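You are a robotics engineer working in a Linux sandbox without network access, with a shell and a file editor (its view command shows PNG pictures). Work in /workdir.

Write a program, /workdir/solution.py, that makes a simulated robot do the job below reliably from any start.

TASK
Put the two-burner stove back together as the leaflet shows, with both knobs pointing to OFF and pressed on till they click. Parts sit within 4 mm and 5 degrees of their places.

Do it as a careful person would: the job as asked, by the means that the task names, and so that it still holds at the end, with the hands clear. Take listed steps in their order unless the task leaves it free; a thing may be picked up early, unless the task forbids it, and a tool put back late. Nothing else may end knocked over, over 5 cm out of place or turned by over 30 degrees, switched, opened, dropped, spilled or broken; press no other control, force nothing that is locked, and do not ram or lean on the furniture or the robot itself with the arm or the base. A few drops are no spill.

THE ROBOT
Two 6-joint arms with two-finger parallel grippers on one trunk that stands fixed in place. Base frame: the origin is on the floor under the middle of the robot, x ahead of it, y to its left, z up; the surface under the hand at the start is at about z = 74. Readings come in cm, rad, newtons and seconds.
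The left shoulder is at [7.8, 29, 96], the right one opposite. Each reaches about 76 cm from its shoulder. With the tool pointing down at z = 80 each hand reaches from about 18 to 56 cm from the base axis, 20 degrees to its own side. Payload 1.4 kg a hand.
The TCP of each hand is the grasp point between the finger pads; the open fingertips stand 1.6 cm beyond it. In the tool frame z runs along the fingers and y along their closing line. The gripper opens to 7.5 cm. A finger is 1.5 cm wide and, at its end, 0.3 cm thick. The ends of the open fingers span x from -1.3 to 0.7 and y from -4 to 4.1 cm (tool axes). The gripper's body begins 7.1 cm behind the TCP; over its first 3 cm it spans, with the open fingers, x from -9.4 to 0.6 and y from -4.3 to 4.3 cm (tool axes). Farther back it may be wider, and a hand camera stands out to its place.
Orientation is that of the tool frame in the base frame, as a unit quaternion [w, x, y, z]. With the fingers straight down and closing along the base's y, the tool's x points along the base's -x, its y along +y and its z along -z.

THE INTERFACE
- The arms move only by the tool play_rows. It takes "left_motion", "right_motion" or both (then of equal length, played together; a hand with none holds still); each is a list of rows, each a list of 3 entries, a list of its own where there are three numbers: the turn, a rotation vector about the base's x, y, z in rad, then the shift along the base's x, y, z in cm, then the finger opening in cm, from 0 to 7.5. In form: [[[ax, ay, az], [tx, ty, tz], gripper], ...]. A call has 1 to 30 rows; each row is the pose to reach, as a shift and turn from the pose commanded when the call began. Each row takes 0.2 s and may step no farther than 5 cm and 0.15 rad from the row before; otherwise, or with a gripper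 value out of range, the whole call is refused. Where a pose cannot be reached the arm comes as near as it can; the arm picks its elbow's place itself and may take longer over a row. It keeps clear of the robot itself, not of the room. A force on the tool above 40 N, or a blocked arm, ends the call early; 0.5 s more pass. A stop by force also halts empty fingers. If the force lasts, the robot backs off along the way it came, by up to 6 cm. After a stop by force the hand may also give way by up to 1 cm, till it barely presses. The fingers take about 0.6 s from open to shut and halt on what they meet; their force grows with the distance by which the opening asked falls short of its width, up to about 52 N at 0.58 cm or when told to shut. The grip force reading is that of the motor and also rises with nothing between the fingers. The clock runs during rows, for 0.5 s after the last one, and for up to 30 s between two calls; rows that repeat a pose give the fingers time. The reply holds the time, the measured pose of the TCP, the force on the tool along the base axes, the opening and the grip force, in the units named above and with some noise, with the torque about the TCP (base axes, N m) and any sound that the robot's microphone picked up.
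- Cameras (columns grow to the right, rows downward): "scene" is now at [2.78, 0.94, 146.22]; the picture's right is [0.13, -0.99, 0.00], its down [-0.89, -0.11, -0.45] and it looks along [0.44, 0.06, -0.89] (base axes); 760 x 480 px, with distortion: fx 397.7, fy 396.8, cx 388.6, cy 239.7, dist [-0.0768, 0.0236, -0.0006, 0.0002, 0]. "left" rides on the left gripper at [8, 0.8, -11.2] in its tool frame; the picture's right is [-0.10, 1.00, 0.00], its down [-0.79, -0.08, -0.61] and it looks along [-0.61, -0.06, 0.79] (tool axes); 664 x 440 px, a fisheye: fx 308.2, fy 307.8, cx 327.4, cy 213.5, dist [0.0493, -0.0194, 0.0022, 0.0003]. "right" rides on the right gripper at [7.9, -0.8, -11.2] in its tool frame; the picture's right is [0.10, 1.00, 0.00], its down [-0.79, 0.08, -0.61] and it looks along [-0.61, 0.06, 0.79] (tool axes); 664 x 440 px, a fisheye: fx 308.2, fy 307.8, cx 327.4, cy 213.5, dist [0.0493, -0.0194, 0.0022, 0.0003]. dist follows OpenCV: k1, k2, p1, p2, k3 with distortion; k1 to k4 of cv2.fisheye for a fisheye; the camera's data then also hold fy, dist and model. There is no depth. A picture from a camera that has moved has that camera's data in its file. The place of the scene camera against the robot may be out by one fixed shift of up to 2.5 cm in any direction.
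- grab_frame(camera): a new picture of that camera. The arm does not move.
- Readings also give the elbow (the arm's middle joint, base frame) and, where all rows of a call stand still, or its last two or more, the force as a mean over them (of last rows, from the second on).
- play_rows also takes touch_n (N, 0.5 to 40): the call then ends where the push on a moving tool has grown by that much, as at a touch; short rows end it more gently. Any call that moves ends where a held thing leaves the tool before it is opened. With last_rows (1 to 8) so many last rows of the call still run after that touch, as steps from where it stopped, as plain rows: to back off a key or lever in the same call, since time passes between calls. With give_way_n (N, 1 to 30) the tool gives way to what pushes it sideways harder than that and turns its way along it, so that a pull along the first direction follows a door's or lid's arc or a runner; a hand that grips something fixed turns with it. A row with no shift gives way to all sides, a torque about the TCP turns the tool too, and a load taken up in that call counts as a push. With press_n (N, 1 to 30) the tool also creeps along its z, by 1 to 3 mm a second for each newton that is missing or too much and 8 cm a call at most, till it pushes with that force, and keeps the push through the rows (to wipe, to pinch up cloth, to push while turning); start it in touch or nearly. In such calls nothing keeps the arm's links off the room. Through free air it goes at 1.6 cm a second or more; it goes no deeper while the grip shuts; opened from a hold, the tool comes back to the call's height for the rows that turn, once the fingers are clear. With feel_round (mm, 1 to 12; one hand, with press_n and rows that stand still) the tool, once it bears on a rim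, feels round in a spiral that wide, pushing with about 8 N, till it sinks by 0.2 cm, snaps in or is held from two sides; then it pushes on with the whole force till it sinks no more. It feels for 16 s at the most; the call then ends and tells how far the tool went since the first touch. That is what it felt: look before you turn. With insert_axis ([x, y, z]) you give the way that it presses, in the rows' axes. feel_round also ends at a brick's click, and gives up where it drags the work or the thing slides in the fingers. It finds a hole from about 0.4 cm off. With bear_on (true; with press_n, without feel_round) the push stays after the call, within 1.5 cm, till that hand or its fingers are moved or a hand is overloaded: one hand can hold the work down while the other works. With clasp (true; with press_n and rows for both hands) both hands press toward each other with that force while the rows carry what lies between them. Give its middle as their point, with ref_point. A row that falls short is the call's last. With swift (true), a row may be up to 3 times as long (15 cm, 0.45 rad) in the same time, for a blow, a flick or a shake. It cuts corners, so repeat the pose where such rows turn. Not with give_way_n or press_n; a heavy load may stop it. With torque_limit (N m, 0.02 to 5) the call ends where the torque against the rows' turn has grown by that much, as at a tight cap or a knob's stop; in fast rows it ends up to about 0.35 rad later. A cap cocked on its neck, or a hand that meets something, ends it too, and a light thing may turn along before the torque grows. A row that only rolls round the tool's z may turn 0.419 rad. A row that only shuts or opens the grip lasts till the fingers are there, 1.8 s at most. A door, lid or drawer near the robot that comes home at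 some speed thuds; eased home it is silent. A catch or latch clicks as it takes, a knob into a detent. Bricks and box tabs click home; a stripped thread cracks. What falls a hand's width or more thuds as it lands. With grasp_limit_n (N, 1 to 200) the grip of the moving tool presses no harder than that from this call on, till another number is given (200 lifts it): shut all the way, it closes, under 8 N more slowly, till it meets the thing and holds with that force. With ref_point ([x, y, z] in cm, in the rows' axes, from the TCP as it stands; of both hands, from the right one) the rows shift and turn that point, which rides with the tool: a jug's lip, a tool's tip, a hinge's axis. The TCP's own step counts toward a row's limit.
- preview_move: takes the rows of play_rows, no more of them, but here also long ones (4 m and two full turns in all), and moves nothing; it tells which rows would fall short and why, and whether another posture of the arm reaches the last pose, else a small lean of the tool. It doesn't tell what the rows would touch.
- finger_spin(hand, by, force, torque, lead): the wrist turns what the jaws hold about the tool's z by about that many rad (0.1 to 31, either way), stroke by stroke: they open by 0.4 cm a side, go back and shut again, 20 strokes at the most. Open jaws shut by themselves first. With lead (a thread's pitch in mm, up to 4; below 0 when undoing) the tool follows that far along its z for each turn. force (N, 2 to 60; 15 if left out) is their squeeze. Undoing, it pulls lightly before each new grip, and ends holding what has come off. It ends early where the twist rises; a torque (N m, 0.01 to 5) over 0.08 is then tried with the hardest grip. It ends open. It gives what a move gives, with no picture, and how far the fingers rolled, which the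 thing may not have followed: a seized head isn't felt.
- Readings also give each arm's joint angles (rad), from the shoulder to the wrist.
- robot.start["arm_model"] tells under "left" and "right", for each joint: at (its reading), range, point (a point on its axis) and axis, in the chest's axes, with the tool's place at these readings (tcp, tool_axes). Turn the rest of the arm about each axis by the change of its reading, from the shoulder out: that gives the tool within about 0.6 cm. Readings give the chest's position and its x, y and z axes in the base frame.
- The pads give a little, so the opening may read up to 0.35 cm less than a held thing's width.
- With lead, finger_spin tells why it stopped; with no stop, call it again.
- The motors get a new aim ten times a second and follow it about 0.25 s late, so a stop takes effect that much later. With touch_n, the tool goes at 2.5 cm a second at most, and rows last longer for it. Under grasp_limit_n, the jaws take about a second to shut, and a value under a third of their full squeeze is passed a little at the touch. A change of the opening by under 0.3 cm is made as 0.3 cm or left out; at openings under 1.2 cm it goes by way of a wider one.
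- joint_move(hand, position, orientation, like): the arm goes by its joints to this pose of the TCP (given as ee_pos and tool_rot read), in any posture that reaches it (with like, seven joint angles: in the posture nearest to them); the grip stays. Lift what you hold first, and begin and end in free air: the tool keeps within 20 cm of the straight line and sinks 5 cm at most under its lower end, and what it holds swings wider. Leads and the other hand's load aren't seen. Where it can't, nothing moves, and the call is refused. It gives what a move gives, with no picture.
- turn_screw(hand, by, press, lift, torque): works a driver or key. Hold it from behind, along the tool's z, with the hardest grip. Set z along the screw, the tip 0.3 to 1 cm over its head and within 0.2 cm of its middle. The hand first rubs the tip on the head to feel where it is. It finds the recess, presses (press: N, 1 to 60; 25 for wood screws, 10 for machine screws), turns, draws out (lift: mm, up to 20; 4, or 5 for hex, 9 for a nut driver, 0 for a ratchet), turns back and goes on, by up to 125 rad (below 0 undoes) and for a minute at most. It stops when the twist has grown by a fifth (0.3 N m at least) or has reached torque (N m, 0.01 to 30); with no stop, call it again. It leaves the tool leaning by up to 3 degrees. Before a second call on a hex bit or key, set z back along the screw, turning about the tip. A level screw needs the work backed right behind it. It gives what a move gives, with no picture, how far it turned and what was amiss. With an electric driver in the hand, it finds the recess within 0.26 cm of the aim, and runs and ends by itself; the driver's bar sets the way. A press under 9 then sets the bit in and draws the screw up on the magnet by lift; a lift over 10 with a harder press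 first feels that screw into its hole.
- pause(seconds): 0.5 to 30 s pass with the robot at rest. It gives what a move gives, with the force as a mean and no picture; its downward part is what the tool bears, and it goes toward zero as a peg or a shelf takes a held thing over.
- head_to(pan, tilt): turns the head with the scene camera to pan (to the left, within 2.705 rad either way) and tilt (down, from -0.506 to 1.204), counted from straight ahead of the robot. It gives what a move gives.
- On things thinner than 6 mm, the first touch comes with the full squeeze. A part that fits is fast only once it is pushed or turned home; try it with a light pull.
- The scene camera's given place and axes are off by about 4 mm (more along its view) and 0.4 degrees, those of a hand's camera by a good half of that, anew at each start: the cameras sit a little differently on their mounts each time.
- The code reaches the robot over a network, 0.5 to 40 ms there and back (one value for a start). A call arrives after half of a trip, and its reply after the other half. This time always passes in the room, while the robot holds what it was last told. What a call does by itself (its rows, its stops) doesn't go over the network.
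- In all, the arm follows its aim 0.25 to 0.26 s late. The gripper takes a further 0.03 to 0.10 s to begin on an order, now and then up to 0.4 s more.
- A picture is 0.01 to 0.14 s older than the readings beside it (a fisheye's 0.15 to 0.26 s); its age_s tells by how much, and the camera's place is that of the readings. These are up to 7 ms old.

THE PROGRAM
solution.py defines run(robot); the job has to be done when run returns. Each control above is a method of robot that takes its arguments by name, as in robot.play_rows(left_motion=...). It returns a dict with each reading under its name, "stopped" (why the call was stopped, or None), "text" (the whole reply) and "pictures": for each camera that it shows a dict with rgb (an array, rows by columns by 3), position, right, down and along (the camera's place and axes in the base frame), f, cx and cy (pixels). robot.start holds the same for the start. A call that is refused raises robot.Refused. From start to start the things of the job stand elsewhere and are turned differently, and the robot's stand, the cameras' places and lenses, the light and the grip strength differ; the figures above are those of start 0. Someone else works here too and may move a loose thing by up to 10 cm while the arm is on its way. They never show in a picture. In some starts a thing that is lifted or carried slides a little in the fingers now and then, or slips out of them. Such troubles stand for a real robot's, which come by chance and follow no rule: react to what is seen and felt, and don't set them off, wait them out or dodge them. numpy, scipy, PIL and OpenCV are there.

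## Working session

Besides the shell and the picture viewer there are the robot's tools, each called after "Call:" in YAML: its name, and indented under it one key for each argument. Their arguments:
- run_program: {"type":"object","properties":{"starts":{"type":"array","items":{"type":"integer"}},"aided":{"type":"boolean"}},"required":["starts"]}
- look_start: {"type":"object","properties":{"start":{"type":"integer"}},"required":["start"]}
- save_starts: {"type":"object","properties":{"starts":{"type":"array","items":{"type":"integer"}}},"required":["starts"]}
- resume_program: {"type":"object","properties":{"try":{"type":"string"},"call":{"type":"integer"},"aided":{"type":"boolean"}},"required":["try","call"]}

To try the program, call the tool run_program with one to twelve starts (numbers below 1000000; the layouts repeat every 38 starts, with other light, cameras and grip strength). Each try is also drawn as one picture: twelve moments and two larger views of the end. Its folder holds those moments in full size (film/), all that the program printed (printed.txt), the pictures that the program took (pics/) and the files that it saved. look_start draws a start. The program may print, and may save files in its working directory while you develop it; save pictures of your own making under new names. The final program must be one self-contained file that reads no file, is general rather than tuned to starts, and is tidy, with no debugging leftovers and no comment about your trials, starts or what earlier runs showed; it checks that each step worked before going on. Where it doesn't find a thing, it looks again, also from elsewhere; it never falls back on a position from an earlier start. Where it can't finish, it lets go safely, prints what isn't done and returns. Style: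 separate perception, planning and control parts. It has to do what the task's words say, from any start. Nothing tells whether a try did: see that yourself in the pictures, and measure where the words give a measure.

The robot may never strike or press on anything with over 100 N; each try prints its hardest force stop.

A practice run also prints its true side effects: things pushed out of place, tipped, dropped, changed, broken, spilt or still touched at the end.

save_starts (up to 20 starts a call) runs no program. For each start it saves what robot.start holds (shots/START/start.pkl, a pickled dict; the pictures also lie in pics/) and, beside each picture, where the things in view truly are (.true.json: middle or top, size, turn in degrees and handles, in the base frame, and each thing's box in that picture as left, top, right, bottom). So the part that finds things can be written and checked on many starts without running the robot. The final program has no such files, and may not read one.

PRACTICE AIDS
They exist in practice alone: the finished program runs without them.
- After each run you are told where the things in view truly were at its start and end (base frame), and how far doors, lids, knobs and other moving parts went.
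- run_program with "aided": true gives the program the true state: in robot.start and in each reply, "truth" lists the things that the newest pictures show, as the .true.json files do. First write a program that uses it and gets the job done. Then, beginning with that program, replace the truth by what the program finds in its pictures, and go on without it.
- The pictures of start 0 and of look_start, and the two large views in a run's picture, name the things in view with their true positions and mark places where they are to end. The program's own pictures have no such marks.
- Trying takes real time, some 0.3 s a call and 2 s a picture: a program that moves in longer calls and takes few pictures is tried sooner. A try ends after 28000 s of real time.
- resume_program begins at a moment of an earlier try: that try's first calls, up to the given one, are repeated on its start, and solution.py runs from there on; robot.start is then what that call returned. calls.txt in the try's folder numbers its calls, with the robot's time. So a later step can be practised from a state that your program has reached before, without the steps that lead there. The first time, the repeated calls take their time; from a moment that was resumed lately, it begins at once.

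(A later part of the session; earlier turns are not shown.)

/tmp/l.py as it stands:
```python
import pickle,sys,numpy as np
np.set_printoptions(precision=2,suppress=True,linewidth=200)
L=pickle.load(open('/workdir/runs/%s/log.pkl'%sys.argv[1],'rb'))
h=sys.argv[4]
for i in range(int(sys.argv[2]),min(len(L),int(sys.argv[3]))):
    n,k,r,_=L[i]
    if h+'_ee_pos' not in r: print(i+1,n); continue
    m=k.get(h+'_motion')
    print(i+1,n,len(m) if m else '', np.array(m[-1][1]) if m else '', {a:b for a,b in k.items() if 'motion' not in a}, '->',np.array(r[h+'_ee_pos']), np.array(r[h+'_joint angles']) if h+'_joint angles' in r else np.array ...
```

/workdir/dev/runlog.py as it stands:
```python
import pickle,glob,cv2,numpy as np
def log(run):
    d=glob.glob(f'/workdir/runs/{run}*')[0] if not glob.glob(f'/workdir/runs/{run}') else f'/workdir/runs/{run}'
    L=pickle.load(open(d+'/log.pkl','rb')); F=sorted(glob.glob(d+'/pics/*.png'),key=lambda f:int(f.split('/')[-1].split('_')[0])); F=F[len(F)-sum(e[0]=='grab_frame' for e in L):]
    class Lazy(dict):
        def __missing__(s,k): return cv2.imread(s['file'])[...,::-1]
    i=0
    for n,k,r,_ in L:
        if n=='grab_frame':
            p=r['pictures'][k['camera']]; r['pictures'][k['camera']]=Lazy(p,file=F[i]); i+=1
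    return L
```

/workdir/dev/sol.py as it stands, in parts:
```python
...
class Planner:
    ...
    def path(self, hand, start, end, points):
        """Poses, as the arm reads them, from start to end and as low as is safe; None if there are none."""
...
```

```bash
cd /workdir/dev; grep -v "survey\|candidate" ../runs/035_start210/notes.txt | cut -c1-150 | sed -n 9,90p
```

```text
[29,8] == left drip pan left final cost 2.33 tilt 56.00 w 0.40 0.00 yaws -15.02 -60.21
[34,9]       T roti cloth [45.6, 83.1, 75.3] None
[34,9]   seen [ 0.    0.    0.   -0.98  0.46 -0.15]
[34,9] == left drip pan left final cost 2.88 tilt 56.00 w 0.40 0.00 yaws 119.98 44.79
[37,10]   seen [ 0.    0.    0.    0.32 -0.18  0.23]
[40,11]   follow Pan [ 0.34  0.91 -0.11 -0.01  0.06  0.08] 0.64 0.87
[40,11]   seen [ 0.    0.   -0.    0.31 -0.13  0.31]
[42,11]   at it [-0.16 -0.15 -0.21 -0.05  0.11 -0.  ]
[43,11]   grip width 0.46 0.40
[46,12]       T drip pan [32.7, 62.2, 77.9] 3
[46,12]   follow Pan [-2.95  0.88 -0.28  0.01 -0.06 -0.44] 0.72 0.79
[46,12]   in hand [-2.96  0.87 -0.26 -0.15  0.21  0.02]
[50,13]       T drip pan [41.8, 24.1, 88.0] 1
[50,13]   follow Pan [-0.32  0.29 -0.36  0.09 -0.   -0.04] 0.61 0.79
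[50,13]   stove [ 0.24 -0.39 -0.1   0.01  0.24  0.03] 0.74 0.41
[54,14]       T drip pan [41.8, 24.0, 82.6] 0
[54,14]   follow Pan [-0.23 -0.09 -0.2   0.04 -0.02 -0.03] 0.66 0.79
[54,14]   stove [-0.08 -0.21 -0.03  0.02  0.1   0.07] 0.68 0.25
[54,14]   servo [ 0.25  0.05  0.43 -0.03 -0.01 -0.06]
[57,15]       T drip pan [41.8, 24.1, 80.8] 0
[57,15]   follow Pan [ 0.2  -0.02  0.05  0.01  0.03  0.03] 0.62 0.80
[57,15]   stove [-0.03 -0.02 -0.03  0.02 -0.01 -0.03] 0.58 0.33
[57,15]   down [ 0.19 -0.17  0.04  0.06  0.09 -0.02] [-0.8, 0.9, 0.7]
[63,16]   stove [-0.06 -0.03  0.01 -0.01 -0.01 -0.09] 0.74 0.50
[63,16]   follow Pan [ 0.06 -0.01  0.1   0.08 -0.   -0.  ] 0.58 0.84
[63,16]   seat left drip pan [ 0.06 -0.01  0.1   0.08 -0.   -0.  ]
[63,16] == right drip pan right final cost 1.96 tilt 56.00 w 0.40 0.00 yaws 76.38 104.79
[68,17]   seen [ 0.    0.   -0.   -0.56 -0.97 -0.49]
[68,17] == right drip pan left final cost 2.83 tilt 56.00 w 0.40 0.00 yaws -103.62 -105.21
[73,18]   seen [ 0.    0.   -0.    0.88  0.65  0.63]
[73,18] == right drip pan right final cost 1.98 tilt 56.00 w 0.40 0.00 yaws 76.38 104.79
[78,19]   seen [ 0.    0.    0.   -0.9  -0.66 -0.61]
[78,19] == right drip pan left final cost 2.79 tilt 56.00 w 0.40 0.00 yaws -103.62 -105.21
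[83,20]   seen [ 0.    0.   -0.    0.86  0.63  0.61]
[83,20] == right drip pan right final cost 1.99 tilt 56.00 w 0.40 0.00 yaws 76.38 104.79
[88,21]   seen [ 0.    0.   -0.   -0.86 -0.64 -0.61]
[88,21] == right drip pan left final cost 2.81 tilt 56.00 w 0.40 0.00 yaws -103.62 -105.21
[93,22]   seen [ 0.    0.   -0.    0.95  0.7   0.61]
[93,22] == right drip pan right final cost 1.98 tilt 56.00 w 0.40 0.00 yaws 76.38 104.79
[98,23]   seen [ 0.    0.    0.   -0.98 -0.68 -0.6 ]
[98,23] == right drip pan left final cost 2.77 tilt 56.00 w 0.40 0.00 yaws -103.62 -105.21
[103,24]   seen [0.   0.   0.   0.99 0.67 0.58]
[103,24] == right drip pan right final cost 1.98 tilt 56.00 w 0.40 0.00 yaws 76.38 104.79
[108,25]   seen [ 0.    0.   -0.   -0.99 -0.68 -0.59]
[108,25] == right drip pan left final cost 2.79 tilt 56.00 w 0.40 0.00 yaws -103.62 -105.21
[113,26]   seen [0.   0.   0.   0.99 0.69 0.61]
[113,26] == right drip pan right final cost 1.98 tilt 56.00 w 0.40 0.00 yaws 76.38 104.79
[118,27]   seen [ 0.    0.   -0.   -0.96 -0.67 -0.61]
[118,27] == right drip pan left final cost 2.79 tilt 56.00 w 0.40 0.00 yaws -103.62 -105.21
[123,28]   seen [ 0.    0.   -0.    0.98  0.67  0.57]
[123,28] == right drip pan right final cost 1.98 tilt 56.00 w 0.40 0.00 yaws 76.38 104.79
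[128,29]   seen [ 0.    0.    0.   -1.   -0.66 -0.55]
[128,29] == right drip pan left final cost 2.75 tilt 56.00 w 0.40 0.00 yaws -103.62 -105.21
[133,30]   seen [0.   0.   0.   1.   0.65 0.56]
[133,30] == right drip pan right final cost 1.98 tilt 56.00 w 0.40 0.00 yaws 76.38 104.79
[138,31]   seen [ 0.    0.    0.   -1.01 -0.63 -0.59]
[138,31] == right drip pan left final cost 2.79 tilt 56.00 w 0.40 0.00 yaws -103.62 -105.21
[143,32]   seen [0.   0.   0.   0.96 0.61 0.62]
[143,32] == right drip pan right final cost 1.98 tilt 56.00 w 0.40 0.00 yaws 76.38 104.79
[148,33]   seen [ 0.    0.   -0.   -0.94 -0.65 -0.62]
[148,33] == right drip pan left final cost 2.80 tilt 56.00 w 0.40 0.00 yaws -103.62 -105.21
[153,34]   seen [0.   0.   0.   0.94 0.67 0.59]
[153,34] == right drip pan right final cost 1.98 tilt 56.00 w 0.40 0.00 yaws 76.38 104.79
[158,35]   seen [ 0.    0.   -0.   -0.95 -0.69 -0.58]
[158,35] == right drip pan left final cost 2.79 tilt 56.00 w 0.40 0.00 yaws -103.62 -105.21
[163,36]   seen [0.   0.   0.   0.94 0.68 0.59]
[165,36] cpu 61.34
```

```bash
cd /workdir/dev; grep -v "survey" ../runs/035_start214/notes.txt | cut -c1-150 | awk -F'[][,]' '$2>=88 && $2<=125'; grep -n "HALF\|class \|HEIGHT" src/1_shapes.py | head -50; python mont.py 035_start214 3 0.8 - 22 23 24 25 26 27
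```

```text
[91,22]   stove [-0.09  0.09 -0.02 -0.02  0.02 -0.1 ] 0.74 0.27
[91,22]   follow Pan [ 0.07 -0.05 -0.11 -0.09 -0.11 -0.02] 0.62 0.83
[91,22]   seat right drip pan [ 0.07 -0.05 -0.11 -0.09 -0.11 -0.02]
[91,22] == large burner cup right final cost 1.85 tilt 27.00 w 5.80 0.00 yaws 14.89 44.51
[94,23]   candidate large burner cup Socket [ 58.12 -38.54  74.78] 0.61 1.00 0.28 0.00
[94,23]   seen [ 0.    0.    0.    0.42  0.1  -0.5 ]
[98,24]   follow Socket [-0.14  1.06  0.   -0.09 -0.07  0.09] 0.57 1.00
[98,24]   seen [ 0.    0.   -0.    0.33  0.03 -0.41]
[100,24]   at it [-0.06  0.11  0.15  0.1  -0.09 -0.08]
[101,24]   grip width 5.68 5.80
[104,25]       T large burner cup [58.6, -37.6, 77.9] 0
[104,25]   follow Socket [ 0.31 -1.03 -0.07  0.02 -0.03  0.04] 0.64 0.78
[104,25]   in hand [ 0.3  -1.03 -0.07  0.02 -0.03  0.04]
[105,25]    !! play_rows stopped in row 17 (right hand): the held thing left the tool ['heard: thud']
[105,25] SETBACK stopped in row 17 (right hand): the held thing left the tool; the commanded pose 0.00
[111,26]       T large burner cup [53.9, -14.1, 75.0] 180
[111,26] scene 0.00 0.80 [ 0.16 -0.    0.   -0.01 -0.01 -0.07]
[114,27]   candidate large burner cup Overturned [ 66.81 -22.15  74.4 ] 0.30 1.00 2.08 0.29
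[114,27]   candidate large burner cup Overturned [ 65.4  -21.61  75.35] 0.29 1.00 4.31 0.24
[114,27]   candidate large burner cup Overturned [ 65.84 -21.59  75.01] 0.30 1.00 2.41 0.21
[114,27]   candidate large burner cup Overturned [ 46.71 -42.52  74.09] 0.39 0.28 4.40 0.00
[114,27]   candidate large burner cup Overturned [ 65.04 -21.47  75.72] 0.32 1.00 40.69 0.35
[114,27]   candidate large burner cup Overturned [ 66.26 -21.45  74.3 ] 0.31 1.00 14.82 0.28
[114,27]   candidate large burner cup Overturned [ 65.57 -21.56  74.77] 0.31 1.00 15.72 0.27
[114,27]   candidate large burner cup Overturned [ 46.04 -42.21  75.78] 0.27 0.82 20.49 0.27
[114,27]   candidate large burner cup Overturned [ 72.77 -19.37  76.46] 0.39 1.00 7.15 0.37
[114,27]   candidate large burner cup Overturned [ 41.78 -35.74  83.03] 0.31 0.84 2.83 0.35
[114,27]   candidate large burner cup Overturned [ 42.77 -36.48  81.82] 0.31 0.86 5.83 0.40
[114,27]   candidate large burner cup Overturned [ 65.84 -21.52  75.06] 0.31 1.00 5.32 0.25
[114,27]   candidate large burner cup Socket [ 67.01 -21.62  75.47] 0.43 1.00 2.35 0.00
[114,27]   candidate large burner cup Socket [ 66.25 -21.69  75.92] 0.40 1.00 1.82 0.00
[114,27]   candidate large burner cup Socket [ 67.59 -21.55  75.12] 0.43 1.00 2.37 0.00
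[114,27]   candidate large burner cup Socket [ 45.92 -41.45  75.  ] 0.30 0.65 3.17 0.00
[114,27]   candidate large burner cup Socket [ 56.19 -24.05  76.02] 0.89 1.00 42.07 0.00
[114,27]   candidate large burner cup Socket [ 66.4  -21.78  74.95] 0.40 1.00 19.56 0.00
[114,27]   candidate large burner cup Socket [ 67.08 -21.61  74.66] 0.40 1.00 8.63 0.00
[114,27]   candidate large burner cup Socket [ 65.47 -22.03  76.  ] 0.40 1.00 12.38 0.00
[114,27]   candidate large burner cup Socket [ 66.76 -21.62  75.63] 0.42 1.00 2.12 0.00
[114,27]   candidate large burner cup Socket [ 55.36 -24.01  82.15] 0.36 1.00 1.65 0.00
[114,27]   candidate large burner cup Socket [ 53.71 -24.29  83.22] 0.36 1.00 2.76 0.00
[114,27]   candidate large burner cup Socket [ 45.86 -41.12  75.64] 0.20 0.55 12.40 0.00
[117,28]   candidate large burner cup Overturned [ 53.31 -14.88  74.31] 0.78 0.51 0.82 0.81
[117,28]   candidate large burner cup Socket [ 66.17 -19.06  74.24] 0.40 1.00 5.63 0.00
[117,28]   candidate large burner cup Socket [ 65.31 -19.65  74.92] 0.38 1.00 4.35 0.00
[117,28]   candidate large burner cup Socket [ 64.38 -20.28  75.63] 0.36 1.00 4.85 0.00
[117,28]   candidate large burner cup Socket [ 39.42 -17.13  74.88] 0.00 0.00 0.00 0.00
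[117,28]   candidate large burner cup Socket [ 56.43 -24.21  76.06] 0.82 1.00 50.26 0.00
[117,28]   candidate large burner cup Socket [ 66.57 -19.28  74.32] 0.44 1.00 19.68 0.00
[117,28]   candidate large burner cup Socket [ 64.6  -20.53  75.81] 0.39 1.00 11.87 0.00
[117,28]   candidate large burner cup Socket [ 65.75 -20.05  74.98] 0.43 1.00 26.93 0.00
[117,28]   candidate large burner cup Socket [39.55 -2.75 83.31] 0.57 1.00 8.55 0.00
[117,28]   candidate large burner cup Socket [ 64.92 -19.93  75.21] 0.37 1.00 4.74 0.00
[117,28]   candidate large burner cup Socket [ 63.4  -20.6   76.77] 0.37 1.00 2.32 0.00
[117,28]   candidate large burner cup Socket [ 57.84 -25.46  80.91] 0.36 0.93 2.36 0.00
[117,28] no route for large burner cup [ 53.31 -14.88  74.31]
[120,29]   candidate large burner cup Overturned [ 66.09 -14.04  75.04] 0.40 1.00 6.59 0.43
[120,29]   candidate large burner cup Overturned [70.93 -6.31 74.49] 0.39 1.00 3.33 0.25
[120,29]   candidate large burner cup Overturned [70.22 -6.62 74.89] 0.40 1.00 3.67 0.25
[120,29]   candidate large burner cup Overturned [69.59 -6.74 75.91] 0.41 1.00 7.35 0.39
[120,29]   candidate large burner cup Overturned [70.23 -6.38 75.5 ] 0.43 1.00 10.78 0.43
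[120,29]   candidate large burner cup Overturned [ 66.3  -13.94  74.95] 0.42 1.00 9.65 0.46
[120,29]   candidate large burner cup Overturned [ 68.37 -13.62  74.09] 0.40 1.00 20.44 0.39
[120,29]   candidate large burner cup Overturned [71.34 -6.28 74.74] 0.40 1.00 10.31 0.37
[120,29]   candidate large burner cup Overturned [48.71  4.67 82.69] 0.45 1.00 4.83 0.56
[120,29]   candidate large burner cup Overturned [69.94 -6.75 75.06] 0.40 1.00 3.81 0.25
[120,29]   candidate large burner cup Overturned [ 63.69 -14.75  76.28] 0.40 1.00 3.72 0.42
[120,29]   candidate large burner cup Overturned [67.26 -7.34 76.52] 0.35 1.00 2.62 0.33
[120,29]   candidate large burner cup Socket [ 64.86 -15.16  75.66] 0.47 1.00 3.64 0.00
[120,29]   candidate large burner cup Socket [69.28 -7.1  74.42] 0.47 1.00 2.14 0.00
[120,29]   candidate large burner cup Socket [67.53 -7.94 75.46] 0.47 1.00 2.01 0.00
[120,29]   candidate large burner cup Socket [ 66.97 -14.23  74.39] 0.49 1.00 6.54 0.00
[120,29]   candidate large burner cup Socket [ 64.82 -15.17  75.69] 0.47 1.00 3.77 0.00
[120,29]   candidate large burner cup Socket [69.37 -7.07 74.38] 0.48 1.00 2.83 0.00
[120,29]   candidate large burner cup Socket [ 67.01 -14.24  74.39] 0.51 1.00 9.50 0.00
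[120,29]   candidate large burner cup Socket [67.48 -7.96 75.49] 0.47 1.00 2.02 0.00
[120,29]   candidate large burner cup Socket [ 65.2  -15.07  75.44] 0.48 1.00 3.24 0.00
[120,29]   candidate large burner cup Socket [ 63.6  -15.35  76.45] 0.46 1.00 5.42 0.00
[120,29]   candidate large burner cup Socket [68.06 -7.28 75.49] 0.44 1.00 8.73 0.00
[120,29]   candidate large burner cup Socket [ 65.87 -29.98  75.32] 0.38 1.00 3.36 0.00
[123,30]   candidate large burner cup Overturned [ 53.35 -14.87  74.26] 0.79 0.69 0.99 0.86
[123,30]   candidate large burner cup Socket [ 65.4  -20.88  74.8 ] 0.42 1.00 6.11 0.00
[123,30]   candidate large burner cup Socket [ 66.01 -20.55  74.27] 0.41 1.00 5.45 0.00
[123,30]   candidate large burner cup Socket [ 63.7  -27.99  75.6 ] 0.39 1.00 4.79 0.00
[123,30]   candidate large burner cup Socket [ 65.34 -27.76  74.37] 0.38 1.00 2.39 0.00
[123,30]   candidate large burner cup Socket [ 65.48 -21.04  75.01] 0.42 1.00 17.13 0.00
[123,30]   candidate large burner cup Socket [ 65.88 -20.61  74.38] 0.42 1.00 6.27 0.00
[123,30]   candidate large burner cup Socket [ 63.66 -27.89  76.11] 0.44 1.00 20.62 0.00
[123,30]   candidate large burner cup Socket [ 64.68 -27.55  75.31] 0.43 1.00 27.68 0.00
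[123,30]   candidate large burner cup Socket [ 63.92 -21.68  75.3 ] 0.39 1.00 2.52 0.00
[123,30]   candidate large burner cup Socket [ 63.98 -27.95  75.37] 0.40 1.00 5.48 0.00
[123,30]   candidate large burner cup Socket [ 62.53 -28.18  76.58] 0.39 1.00 5.32 0.00
[123,30]   candidate large burner cup Socket [39.47  3.98 81.24] 0.45 1.00 8.52 0.00
[123,30] no route for large burner cup [ 53.35 -14.87  74.26]
40:class Box:
70:class Disc:
97:class Stove:
98:    HALF = np.array([13.45, 23.4])
99:    HEIGHT = 6.2
109:        self.solids = ([Box(np.r_[-self.HALF, -self.HEIGHT], np.r_[self.HALF, -0.25])]
115:        x, y = self.HALF
130:class Tray:
131:    HALF, FLOOR, HEIGHT, WALL = np.array([19.5, 16.0]), 0.4, 1.2, 0.5
135:        (x, y), top = self.HALF, self.HEIGHT
144:class Leaflet:
146:    HALF, TOP, STAND = 21.0, np.array([16.7, 0, 24.0]), 2.6
154:        return np.maximum(np.abs(points[..., 1]) - self.HALF, points @ normal)
157:        ends = [self.HALF * ACROSS, -self.HALF * ACROSS]
158:        flanks = [segment(end, end + 0.7 * self.TOP, end / self.HALF) for end in ends]
162:class Trunk:
168:class Wall:
174:class Pan:
186:class Socket:
213:class Cap:
227:class Overturned:
246:class Support:
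264:class Knob:
285:class Fingers:
```

View /tmp/a.png

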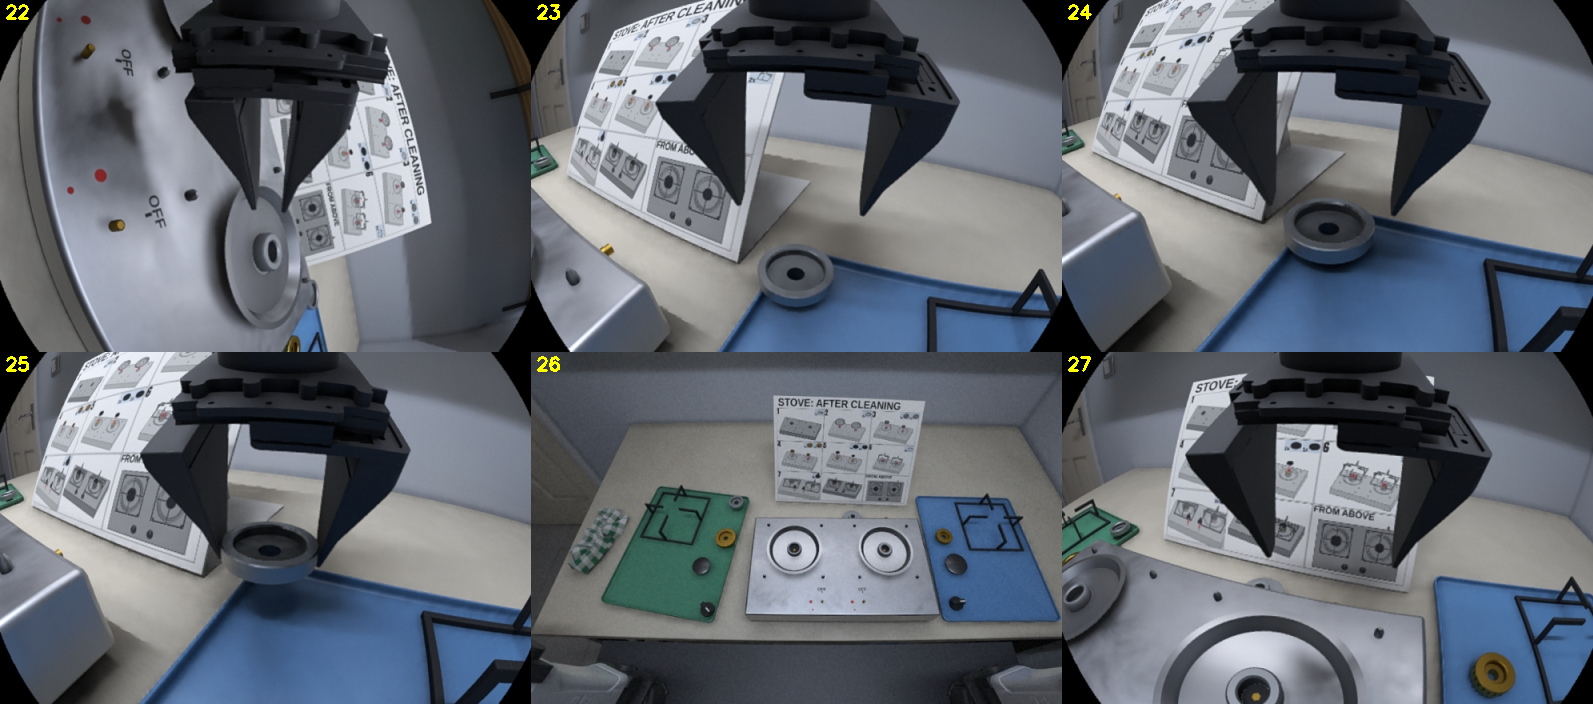

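```bash
cd /workdir/dev; python /tmp/l.py 035_start214 100 107 right; cat slips.py; grep -v "survey\|candidate" ../runs/035_start215/notes.txt | grep -n "tray\|==\|SETB" | cut -c1-150 | head -60
```

```text
101 play_rows 1 [0. 0. 0.] {} -> [ 58.42 -37.31  76.03] [-0.16  1.05  0.    1.14  0.59  1.41 -0.31] [-5.2  0.6  0.9] 5.68
102 play_rows 3 [0. 0. 3.] {} -> [ 58.28 -37.41  78.64] [-0.17  1.    0.    1.12  0.66  1.41 -0.31] [ 5.1 -0.4 -1.9] 5.68
103 pause   {'seconds': 0.5} -> [ 58.28 -37.41  78.63] [-0.17  1.    0.    1.12  0.66  1.41 -0.31] [ 2.2 -0.7 -1.6] 5.68
104 grab_frame
105 play_rows 30 [-9.87 29.32 10.4 ] {} -> [ 55.63 -23.3   88.29] [ 0.11  0.76  0.    1.16  0.84  1.45 -0.2 ] [-0.2  0.2 -0.3] 0.0
106 play_rows 1 [0. 0. 0.] {} -> [ 55.63 -23.31  88.3 ] [ 0.11  0.76  0.    1.16  0.84  1.45 -0.2 ] [-1.   0.  -0.4] 1.39
107 play_rows 2 [-0.7  -0.31  1.85] {} -> [ 54.99 -23.57  89.92] [ 0.11  0.72  0.    1.16  0.88  1.45 -0.2 ] [ 2.7  1.2 -1.2] 1.39
import sys,os,re,glob,pickle,numpy as np
n=0
for d in sorted(sum((glob.glob(f'/workdir/runs/{p}_*') for p in sys.argv[1:]),[])):
    if not os.path.exists(d+'/log.pkl'): continue
    n+=1
    lines=open(d+'/notes.txt').read().split('\n'); name=None
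    for j,line in enumerate(lines):
        mm=re.search(r'== (.*) (left|right) (final|rest|slide).* tilt (\S+) w (\S+)',line)
        if mm: name=mm.groups()
        if 'SETBACK' in line and ('left the tool' in line or 'slipped' in line):
            kind=name[0].split()[-1]
            before=[l for l in lines[:j] if ' T ' in l and kind in l][-1:]
            after=[l for l in lines[j:j+25] if ' T ' in l and kind in l][:1]
            print(os.path.basename(d),name,lines[j].split()[0],re.search(r'row \d+|slipped',line)[0],[re.sub(r'.*T [a-z ]*','',b) for b in before+after],'FAIL' if os.path.getsize(d+'/printed.txt')>5 else '')
print(n,'runs')
9:[29,8] == left drip pan left final cost 2.08 tilt 56.00 w 0.40 0.00 yaws 75.15 29.38
32:[59,15] == right drip pan right final cost 1.83 tilt 56.00 w 0.40 0.00 yaws 14.99 74.38
65:[103,25] == large burner cup right rest cost 4.63 tilt 48.00 w 5.80 0.00 yaws -0.01 59.38
84:[127,30] == large burner cup left final cost 0.33 tilt 8.00 w 5.80 0.00 yaws -44.18 -30.62
109:[160,38] == small burner cup left rest cost 2.39 tilt 27.00 w 4.60 0.00 yaws -59.99 -45.62
110:[163,39] SETBACK it isn't where it was 6.25
112:[170,40] == small burner cup left rest cost 0.80 tilt 21.00 w 4.60 0.00 yaws 0.08 -75.62
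126:[194,45] == small burner cup right final cost 1.49 tilt 0.00 w 4.60 0.00 yaws 60.06 14.38
149:[223,52] == large flame ring left final cost 0.21 tilt 8.00 w 6.00 0.00 yaws 32.15 -30.62
172:[253,59] == small flame ring right final cost 0.51 tilt 15.00 w 4.80 0.00 yaws 15.00 14.38
195:[282,66] == large burner cap right final cost 0.45 tilt 15.00 w 6.20 0.00 yaws -30.00 44.38
218:[312,73] == small burner cap left rest cost 1.00 tilt 0.00 w 5.00 0.00 yaws -0.06 -45.62
233:[336,78] == small burner cap right final cost 0.96 tilt 0.00 w 5.00 0.00 yaws 60.02 14.38
255:[367,85] == left pan support left final cost 0.26 tilt 8.00 w 0.45 0.00 yaws 7.47 -0.62
262:[378,87] SETBACK stopped in row 3 (left hand): the held thing left the tool; the commanded pose i 0.00
265:[384,88] == left pan support left final cost 1.12 tilt 8.00 w 0.45 0.00 yaws 95.85 -90.62
288:[412,95] == right pan support right final cost 0.48 tilt 15.00 w 0.45 0.00 yaws -0.54 -0.62
311:[446,102] == left knob left final cost 2.70 tilt 0.00 w 1.06 0.00 yaws 24.87 -0.62
335:[479,109] == right knob right final cost 4.90 tilt 8.00 w 1.06 0.00 yaws 46.76 -0.62
```

```bash
cd /workdir/dev; cat src/1_shapes.py | sed -n 90,320p; cat tail.py
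```

```text
def seen_through(rows, eye, height, radius):
    """Those rows that the eye sees through a level round opening."""
    share = (height - rows[:, 2]) / (eye[2] - rows[:, 2])
    return rows[norm(rows[:, :2] + share[:, None] * (eye[:2] - rows[:, :2]), axis=1) < radius - 0.12]


class Stove:
    HALF = np.array([13.45, 23.4])
    HEIGHT = 6.2
    PIN_OFFSET = 7.38
    BORE = {"left": 1.39, "right": 1.10}
    BURNER = {side: np.array([3.23, 12.0 * sign]) for side, sign in SIDE.items()}
    STEM = {side: np.array([-10.26, 5.0 * sign]) for side, sign in SIDE.items()}
    radius = 24

    def __init__(self):
        self.pins = [burner + self.PIN_OFFSET * np.array(corner)
                     for burner in self.BURNER.values() for corner in product((1, -1), repeat=2)]
        self.solids = ([Box(np.r_[-self.HALF, -self.HEIGHT], np.r_[self.HALF, -0.25])]
                       + [Disc(1.9, 0, 1.2, centre) for centre in self.BURNER.values()]
                       + [Disc(0.4, 0, 0.9, centre) for centre in self.pins]
                       + [Disc(0.3, 0, 1.4, centre) for centre in self.STEM.values()])

    def outline(self, eye):
        x, y = self.HALF
        rows = [post_outline(pin, 0.385, 0.55, eye) for pin in self.pins]
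        for side, sign in SIDE.items():
            burner, stem = self.BURNER[side], self.STEM[side]
            rows += [segment((sign * x, -y, -0.2), (sign * x, y, -0.2), sign * AHEAD, weight=0.3),
                     segment((-x, sign * y, -0.2), (x, sign * y, -0.2), sign * ACROSS, weight=0.3),
                     circle(1.1, self.BORE[side], centre=burner, polarity=1),
                     circle(1.1, 1.87, eye, -1, burner),
                     circle(0, 1.91, eye, 1, burner, polarity=1),
                     post_outline(stem, 0.3, 1.1, eye),
                     circle(0, 0.35, centre=stem + (0, 2.737), polarity=1),
                     circle(0, 0.17, centre=stem + (-1.847, 2.275), polarity=1, weight=0.5)]
        return np.vstack(rows)


class Tray:
    HALF, FLOOR, HEIGHT, WALL = np.array([19.5, 16.0]), 0.4, 1.2, 0.5
    radius = 20

    def __init__(self):
        (x, y), top = self.HALF, self.HEIGHT
        self.whole = Box((-x, -y, 0), (x, y, top))
        self.solids = [wall for sign in (1, -1) for wall in (Box((sign * x, -y, 0), (sign * (x - self.WALL), y, top)),
                                                             Box((-x, sign * y, 0), (x, sign * (y - self.WALL), top)))]

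    def outline(self, eye):
        return self.whole.outline(eye, 0)


class Leaflet:
    """A board that leans away from the stove; its frame lies in the middle of its foot."""
    HALF, TOP, STAND = 21.0, np.array([16.7, 0, 24.0]), 2.6
    radius = np.inf

    def __init__(self):
        self.solids = [self]

    def distance(self, points):
        normal = np.cross(self.TOP, ACROSS) / norm(self.TOP)
        return np.maximum(np.abs(points[..., 1]) - self.HALF, points @ normal)

    def outline(self, eye):
        ends = [self.HALF * ACROSS, -self.HALF * ACROSS]
        flanks = [segment(end, end + 0.7 * self.TOP, end / self.HALF) for end in ends]
        return np.vstack([segment(*ends, -AHEAD), *flanks])


class Trunk:
    """The beam that carries the robot's arms, and their feet, in the base frame."""
    radius = np.inf
    solids = [Box((-20, -42.5, 70), (16.8, 42.5, 89.4))] + [Disc(6, 89, 101, (6, 30 * sign)) for sign in SIDE.values()]


class Wall:
    """The wall at the table's right end, as seen from the stove's middle."""
    radius = np.inf
    solids = [Box((-100, -120, -100), (100, -79, 100))]


class Pan:
    period = 0
    radius, height = 7.2, 1.2
    solids = [Disc(radius, 0.1, height, hollow=5.74), Disc(5.74, 0, 0.1, hollow=2.05)]

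    def outline(self, eye):
        floor = np.vstack([circle(0.1, 5.74, step=0.5), circle(0.1, 2.05)])
        return np.vstack([circle(1.2, self.radius, step=0.5), circle(1.19, 6.55, step=0.5),
                          seen_through(floor, eye, 1.2, 6.55)])


@dataclass(eq=False)
class Socket:
    """A burner cup or flame ring: a band with a spigot below it and a recess on top."""
    colour: tuple
    radius: float
    height: float
    band_bottom: float
    recess_radius: float
    recess_floor: float
    period = 0

    def __post_init__(self):
        self.solids = [Disc(self.radius, self.band_bottom, self.height)]

    def outline(self, eye):
        rim = self.height - 0.05
        afar = int(eye[2] > 45)     # from afar, the shaded back of the recess is what tells the size
        back = circle(self.recess_floor, self.recess_radius - 0.15, eye, -1, polarity=-afar, weight=0.4 + 0.6 * afar)
        floor = np.vstack([back, circle(self.recess_floor, 0.71, polarity=afar, step=0.12)])
        return np.vstack([circle(rim, self.radius, eye, -1, step=0.15),
                          circle(rim, self.radius, eye, 1, weight=0.5),
                          circle(self.band_bottom, self.radius, eye, 1, weight=0.2),
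                          circle(rim - 0.03, self.recess_radius, eye, 1, weight=0.5),
                          circle(rim - 0.03, self.recess_radius, eye, -1, polarity=afar, weight=0.5 + afar),
                          seen_through(floor, eye, rim, self.recess_radius)])


@dataclass(eq=False)
class Cap:
    radius: float
    colour, period = ENAMEL, 0
    height, band_bottom = 1.2, 0.45

    def __post_init__(self):
        self.solids = [Disc(self.radius, self.band_bottom, 1.05)]

    def outline(self, eye):
        return np.vstack([circle(1.0, self.radius, eye, -1, step=0.2),
                          circle(self.band_bottom, self.radius, eye, 1, weight=0.6, step=0.2),
                          circle(0.85, self.radius - 0.05, eye, 1, weight=0.3, step=0.2)])


class Overturned:
    """A cup, ring or cap that lies on its top, so that its spigot points up."""
    period, band_bottom = 0, 0.1

    def __init__(self, shape, spigot_radius, spigot_length):
        self.colour, self.radius, self.height = shape.colour, shape.radius, shape.height
        self.band_top, self.bored = shape.height - spigot_length, isinstance(shape, Socket)
        self.spigot = Disc(spigot_radius, self.band_top, self.height)
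        self.solids = [Disc(self.radius, 0, self.band_top), self.spigot]

    def outline(self, eye):
        rim, radius = circle(self.band_top, self.radius, step=0.25), self.spigot.radius
        return np.vstack([rim[~self.spigot.hides(rim[:, :3], eye, 0.08)],
                          circle(self.band_bottom, self.radius, eye, 1, weight=0.3),
                          circle(self.height, radius - 0.11, eye, 1, polarity=-1, step=radius / 12),
                          circle(self.band_top, radius, eye, 1, polarity=1, step=radius / 12)]
                         + [circle(self.height, 0.7, polarity=1, step=0.15)] * self.bored)


class Support:
    """A square frame with four uprights whose prongs point to its middle."""
    period = np.pi / 2
    radius, height = 8.5, 5.15
    solids = [Box(*(np.array(box) @ turn(UP * quarter * np.pi / 2).T))
              for box, quarter in product([[(7.9, -8.5, 0), (8.5, 8.5, 0.51)],
                                           [(7.73, -0.227, 0.51), (8.48, 0.227, 5.15)],
                                           [(2.63, -0.227, 4.32), (8.48, 0.227, 5.15)]], range(4))]

    def outline(self, eye):
        rows = []
        for box in self.solids:
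            edge = box.outline(eye, 1)
            hidden = [other.hides(edge[:, :3], eye, 0.08) for other in self.solids if other is not box]
            rows.append(edge[~np.any(hidden, axis=0)])
        return np.vstack(rows)


class Knob:
    """A disc with a fin along x, whose white pointer lies on the +x half."""
    colour, period = BLACK, 2 * np.pi
    radius, height = 1.8, 2.3
    fin = Box((-1.6, -0.53, 0.72), (1.6, 0.53, 2.3))
    solids = [Disc(radius, 0, 0.72), fin]

    def outline(self, eye):
        disc = np.vstack([circle(0.72, self.radius, eye, -1, polarity=1, step=0.2),
                          circle(0, self.radius, eye, 1, polarity=1, weight=0.5, step=0.2)])
        fin = self.fin.outline(eye, 0, 0.25)
        fin = fin[fin[:, 2] > 0.8]
        against_disc = self.solids[0].hides(2 * fin[:, :3] - eye, eye, 0)
        fin[:, 10] = np.where(against_disc, 0.3, 1)
        pointer = [segment((0.21, y, 2.3), (1.4, y, 2.3), np.sign(y) * ACROSS, -1, step=0.15)
                   for y in (0.126, -0.126)]
        return np.vstack([disc[~self.fin.hides(disc[:, :3], eye, 0.08)], fin, *pointer,
                          segment((0.21, -0.06, 2.3), (0.21, 0.06, 2.3), -AHEAD, -1)])


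@dataclass(eq=False)
class Fingers:
    """The two fingers in the tool's frame; the hand's camera faces their side at x = NEAR."""
    opening: float
    TIP, NEAR, FAR = 1.65, 0.63, -0.65
    FLARE = 0.72                                            # widening toward -x for each cm from the tip
    THICKNESS = ((TIP, 0.3), (-1.04, 0.77), (-3.8, 1.92))   # (z, thickness)
    solids = ()

    def outline(self, eye):
        rows = []
        for sign in (1, -1):
            inner, out = sign * (self.opening / 2 + 0.03), sign * ACROSS
            tip, bend, root = [(self.NEAR, inner + sign * thickness, z) for z, thickness in self.THICKNESS]
            near, far = (self.NEAR, inner, self.TIP), (self.FAR, inner, self.TIP)
            rows += [segment(root, bend, out, 1, 0.5, 0.25), segment(bend, tip, out, 1, 1, 0.22),
                     segment(tip, near, UP, 1, 2), segment(near, far, -out, 1, 0.5, 0.3),
                     segment(far, far - 3.6 * np.array([self.FLARE, 0, 1]), -out, 1, 0.5, 0.37)]
        return np.vstack(rows)

    def hulls(self):
        """Convex pieces that cover what the hand's own camera sees of the gripper."""
        x, half = self.NEAR, self.opening / 2
        pieces = [[(x, y, z) for y, z in product((4.4, -4.4), (-7, -14))],
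                  [(x, half + y, z) for y, z in product((2.4, -3.55), (-6, -8))]]
        tip = self.TIP
        blade = [(x, 0, tip), (x, 0.3, tip), (x, 0.77, -1), (x, 0, -6), (-6.5, 0, -6), (self.FAR, 0, tip)]
        root = [(x, 0.77, -1), (x, 2.45, -5), (x, 2.45, -7), (x, 0, -7), (x, 0, -1)]
        pieces += [(np.array(piece) + half * ACROSS) * (1, sign, 1) for piece in (blade, root) for sign in (1, -1)]
        return [np.array(piece) for piece in pieces]


STOVE, TRAY, LEAFLET, TRUNK, WALL = Stove(), Tray(), Leaflet(), Trunk(), Wall()
PAN, SUPPORT, KNOB = Pan(), Support(), Knob()
CUP = {"left": Socket(ALLOY, 2.9, 2.1, 0.95, 2.38, 1.38), "right": Socket(ALLOY, 2.3, 2.1, 0.95, 1.74, 1.38)}
RING = {"left": Socket(BRASS, 3.0, 1.7, 0.6, 2.09, 0.97), "right": Socket(BRASS, 2.4, 1.7, 0.6, 1.46, 0.97)}
CAP = {"left": Cap(3.1), "right": Cap(2.5)}

# ---------------- DEV TAIL ----------------
import pickle, traceback, time
KK = np.r_[[1 / DEG] * 3, 1, 1, 1]
np.set_printoptions(precision=2, suppress=True, linewidth=200)
_LOG, _OUT, _TRUTH = [], [], {}
def note(*a):
    _OUT.append(f"[{len(_LOG)},{sum(e[0]=='grab_frame' for e in _LOG)-1}] " + " ".join(f"{x:.2f}" if isinstance(x, (float, np.floating)) else str(x) for x in a))
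class _Rec:
    def __init__(s, r): s.r = r; s.start = r.start; s.Refused = r.Refused
    def __getattr__(s, n):
        def f(**k):
            r = getattr(s.r, n)(**k); _LOG.append((n, k, dict(r, pictures={c: {a: b for a, b in p.items() if a != 'rgb'} for c, p in (r.get('pictures') or {}).items()}), None))
            for t in r.get('truth') or []:
                if t['name'] in ('two-burner stove', 'stove leaflet') or 'tray' in t['name']: continue
                old = _TRUTH.setdefault(t['name'], [])
                if n == 'grab_frame' and not any(np.allclose(o, t['centre'], atol=.3) for o in old):
                    if len(_LOG) > 30: note('      T', t['name'], t['centre'], t.get('tilt'))
                    old.append(t['centre'])
            extra = [l for l in r.get('text', '').split('\n') if any(w in l.lower() for w in ('sound', 'heard', 'click', 'thud', 'reach', 'slid', 'left the'))]
            extra = [l for l in extra if l != r.get('stopped')]
            if r.get('stopped') or extra: note('   !!', n, (r.get('stopped') or '').split(';')[0], extra)
            return r
        return f
_run = run
def run(robot):
    try: _run(_Rec(robot))
    except Exception: print(traceback.format_exc()[-1500:])
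    finally:
        note('cpu', time.process_time())
        open('notes.txt', 'w').write('\n'.join(_OUT) + '\n'); pickle.dump(_LOG, open('log.pkl', 'wb'))
```

```bash
cd /workdir/dev; python slips.py 019 020 022 023 024 026 032 033 034 035 | cut -c1-230
```

```text
019_start16 ('large burner cup', 'right', 'rest', '45.00', '1.18') [112,26] row 19 ['[76.5, -30.9, 76.8] 4', '[38.9, 33.5, 75.4] 0'] FAIL
019_start22 ('large burner cup', 'left', 'final', '8.00', '5.80') [138,30] row 1 ['[37.1, 14.3, 81.2] 0', '[36.9, 14.3, 84.0] 0'] 
019_start22 ('right pan support', 'right', 'final', '8.00', '0.45') [373,85] row 3 ['[49.1, 14.2, 82.8] 0', '[54.8, -45.2, 77.0] 0'] 
019_start25 ('small burner cap', 'right', 'final', '0.00', '5.00') [341,78] row 7 ['[30.6, 4.8, 83.4] 0', '[32.6, 2.7, 80.8] 0'] 
020_start13 ('left drip pan', 'left', 'final', '56.00', '0.40') [48,12] row 3 ['[46.1, 14.0, 87.8] 2', '[48.8, 15.3, 81.7] 9'] 
020_start17 ('left drip pan', 'left', 'final', '56.00', '0.40') [45,11] row 13 ['[36.9, 50.1, 77.9] 3', '[42.5, 39.6, 75.3] 3'] 
020_start17 ('left drip pan', 'left', 'final', '56.00', '0.40') [66,15] row 5 ['[42.6, 39.4, 78.0] 2', '[44.7, 37.6, 75.5] 3'] 
020_start7 ('small burner cap', 'left', 'final', '15.00', '5.00') [320,75] row 15 ['[42.3, 46.9, 77.7] 0', '[47.7, 37.1, 76.5] 90'] FAIL
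022_start40 ('large flame ring', 'left', 'final', '15.00', '6.00') [179,42] row 10 ['[55.9, 35.4, 77.6] 1', '[55.5, 30.4, 75.7] 14'] 
022_start40 ('left pan support', 'left', 'final', '21.00', '0.45') [330,76] slipped ['[61.1, 49.7, 77.0] 0', '[60.5, 49.5, 78.9] 2'] 
022_start41 ('small burner cap', 'left', 'rest', '0.00', '5.00') [281,65] row 8 ['[35.8, 22.1, 77.8] 0', '[33.7, 18.0, 74.9] 15'] FAIL
022_start45 ('left drip pan', 'left', 'final', '56.00', '0.40') [45,11] row 5 ['[36.8, 64.3, 76.7] 12', '[36.7, 63.6, 75.0] 0'] FAIL
022_start9 ('large burner cap', 'right', 'final', '27.00', '6.20') [223,52] row 3 ['[32.7, -30.7, 77.8] 0'] 
023_start45 ('large burner cap', 'right', 'rest', '0.00', '6.20') [272,62] slipped ['[43.2, -19.5, 75.0] 0', '[43.2, -19.6, 77.6] 0'] 
023_start46 ('small burner cap', 'left', 'final', '27.00', '5.00') [319,75] row 3 ['[52.0, 23.6, 83.6] 1', '[48.9, 46.8, 75.0] 0'] 
024_start45 ('small burner cup', 'left', 'final', '27.00', '4.60') [271,61] row 13 ['[61.4, 43.8, 78.1] 1', '[56.1, 36.2, 75.0] 180'] FAIL
024_start91 ('right pan support', 'right', 'final', '32.00', '0.45') [411,92] row 4 ['[61.4, -55.5, 78.9] 2', '[60.5, -55.8, 77.0] 0'] 
024_start94 ('large flame ring', 'left', 'final', '8.00', '6.00') [174,41] row 9 ['[49.0, 31.3, 77.7] 0', '[48.8, 24.5, 75.6] 24'] 
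024_start98 ('large burner cap', 'right', 'final', '36.00', '6.20') [256,62] row 5 ['[40.8, -30.1, 77.2] 3', '[38.3, -29.1, 75.0] 0'] 
024_start98 ('right pan support', 'right', 'final', '8.00', '0.45') [373,90] row 6 ['[55.3, -45.1, 79.1] 1', '[53.8, -45.4, 77.0] 0'] 
026_start115 ('large burner cap', 'right', 'final', '27.00', '6.20') [256,61] row 10 ['[32.1, -34.9, 77.8] 1', '[32.6, -36.1, 75.0] 180'] 
026_start119 ('small burner cup', 'left', 'final', '36.00', '4.60') [169,39] row 5 ['[64.0, 43.9, 78.0] 1', '[63.6, 43.9, 75.4] 0'] 
026_start122 ('small burner cup', 'left', 'rest', '40.00', '4.60') [166,37] row 5 ['[68.9, 42.6, 78.0] 1', '[68.8, 42.1, 75.4] 0'] 
026_start139 ('small flame ring', 'right', 'final', '15.00', '4.80') [253,59] row 6 ['[53.9, -42.3, 77.6] 1', '[51.9, -38.4, 75.2] 0'] 
032_start115 ('large burner cup', 'right', 'rest', '44.00', '5.80') [101,24] row 3 ['[72.5, -31.1, 75.0] 0'] 
032_start130 ('left drip pan', 'left', 'final', '56.00', '0.40') [44,10] row 3 ['[45.5, 50.3, 75.0] 0'] 
032_start154 ('right drip pan', 'right', 'final', '56.00', '0.40') [73,17] row 3 ['[51.4, 14.2, 80.8] 0', '[41.8, -53.1, 75.5] 5'] 
032_start156 ('right drip pan', 'right', 'final', '56.00', '0.40') [74,18] row 28 ['[35.4, -54.1, 76.5] 15', '[50.7, -35.9, 76.3] 12'] 
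032_start168 ('right drip pan', 'right', 'final', '56.00', '0.40') [74,18] row 13 ['[43.3, -52.7, 77.6] 5', '[47.4, -47.2, 75.0] 0'] 
032_start45 ('large burner cap', 'left', 'final', '0.00', '6.20') [273,64] slipped ['[31.2, -1.1, 80.8] 0'] 
033_start156 ('large burner cup', 'right', 'rest', '45.00', '1.18') [113,26] row 3 ['[34.4, 8.8, 88.2] 2', '[-54.6, 193.4, 1.0] 0'] FAIL
034_start172 ('large flame ring', 'left', 'final', '0.00', '6.00') [210,49] row 3 [] 
034_start172 ('large burner cap', 'left', 'final', '0.00', '6.20') [317,75] row 3 ['[29.6, -0.1, 80.8] 0'] 
034_start191 ('left pan support', 'left', 'final', '8.00', '0.45') [327,78] row 6 ['[55.7, 45.4, 79.4] 1', '[53.1, 44.3, 77.0] 0'] 
035_start211 ('large burner cap', 'left', 'final', '21.00', '6.20') [277,65] row 3 ['[40.2, -9.9, 80.8] 0'] 
035_start213 ('left drip pan', 'left', 'final', '56.00', '0.40') [43,11] row 26 ['[30.6, 47.6, 77.8] 2', '[41.8, 26.7, 77.1] 23'] 
035_start214 ('large burner cup', 'right', 'final', '27.00', '5.80') [105,25] row 17 ['[58.6, -37.6, 77.9] 0', '[53.9, -14.1, 75.0] 180'] FAIL
035_start215 ('left pan support', 'left', 'final', '8.00', '0.45') [378,87] row 3 ['[49.5, 47.7, 77.0] 0', '[49.1, 47.9, 77.0] 0'] 
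116 runs
```

```bash
cd /workdir/dev; cat > /tmp/tr.py <<'E'
import sys; sys.path.insert(0,'/workdir/dev')
from runlog import log
import numpy as np
L=log(sys.argv[1]); last={}
for i,(n,k,r,_) in enumerate(L):
    for t in r.get('truth') or []:
        if sys.argv[2] in t['name']:
            c=np.array(t['centre'])
            if t['name'] not in last or np.abs(last[t['name']]-c).max()>0.25: print(i,n,t['name'],c,t.get('yaw',t.get('turn'))); last[t['name']]=c
E
python /tmp/tr.py 035_start215 tray; grep -v "survey\|candidate" ../runs/035_start215/notes.txt | cut -c1-150 | awk -F'[][,]' '$2>=158 && $2<=172 || $2>=367 && $2<=392'
```

```text
0 play_rows blue stove tray [ 43.  -50.5  74.6] -90.0
0 play_rows green stove tray [43.9 33.9 74.6] -90.0
115 play_rows green stove tray [42.4 40.3 74.6] -80.0
[160,38]   stove [ 0.03  0.05  0.01 -0.05 -0.03 -0.07] 0.62 0.66
[160,38]   follow Socket [ 0.94  1.48 -0.   -0.    0.16 -0.02] 0.76 1.00
[160,38]   seat large burner cup [ 0.94  1.48 -0.   -0.    0.16 -0.02]
[160,38] == small burner cup left rest cost 2.39 tilt 27.00 w 4.60 0.00 yaws -59.99 -45.62
[163,39] SETBACK it isn't where it was 6.25
[170,40] scene 0.00 0.77 [ 0.02  0.07  0.05 -0.09  0.03  0.15]
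[170,40] == small burner cup left rest cost 0.80 tilt 21.00 w 4.60 0.00 yaws 0.08 -75.62
[367,85]   stove [-0.06  0.   -0.17  0.03 -0.14 -0.07] 0.68 0.54
[367,85]   follow Cap [ 0.1   0.13  0.   -0.05 -0.1   0.01] 0.70 0.98
[367,85]   seat small burner cap [ 0.1   0.13  0.   -0.05 -0.1   0.01]
[367,85] == left pan support left final cost 0.26 tilt 8.00 w 0.45 0.00 yaws 7.47 -0.62
[371,86]   seen [ 0.    0.    0.14 -0.34  0.18 -0.31]
[374,87]   follow Support [0.22 0.1  0.02 0.02 0.01 0.02] 0.84 0.80
[374,87]   seen [ 0.    0.    0.16 -0.32  0.2  -0.3 ]
[376,87]   at it [-0.1  -0.08  0.01 -0.06 -0.03  0.12]
[377,87]   grip width 0.47 0.45
[378,87]    !! play_rows stopped in row 3 (left hand): the held thing left the tool []
[378,87] SETBACK stopped in row 3 (left hand): the held thing left the tool; the commanded pose i 0.00
[384,88]       T pan support [49.1, 47.9, 77.0] 0
[384,88] scene 0.00 0.75 [ 0.06 -0.01  0.04 -0.09  0.04  0.14]
[384,88] == left pan support left final cost 1.12 tilt 8.00 w 0.45 0.00 yaws 95.85 -90.62
[387,89]   seen [ 0.    0.    0.15 -0.28  0.39 -0.29]
[390,90]   follow Support [ 0.24  0.17  0.   -0.02  0.05 -0.02] 0.81 0.78
[390,90]   seen [ 0.    0.    0.15 -0.3   0.44 -0.31]
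[392,90]   at it [-0.05  0.03  0.   -0.12 -0.05  0.03]
```

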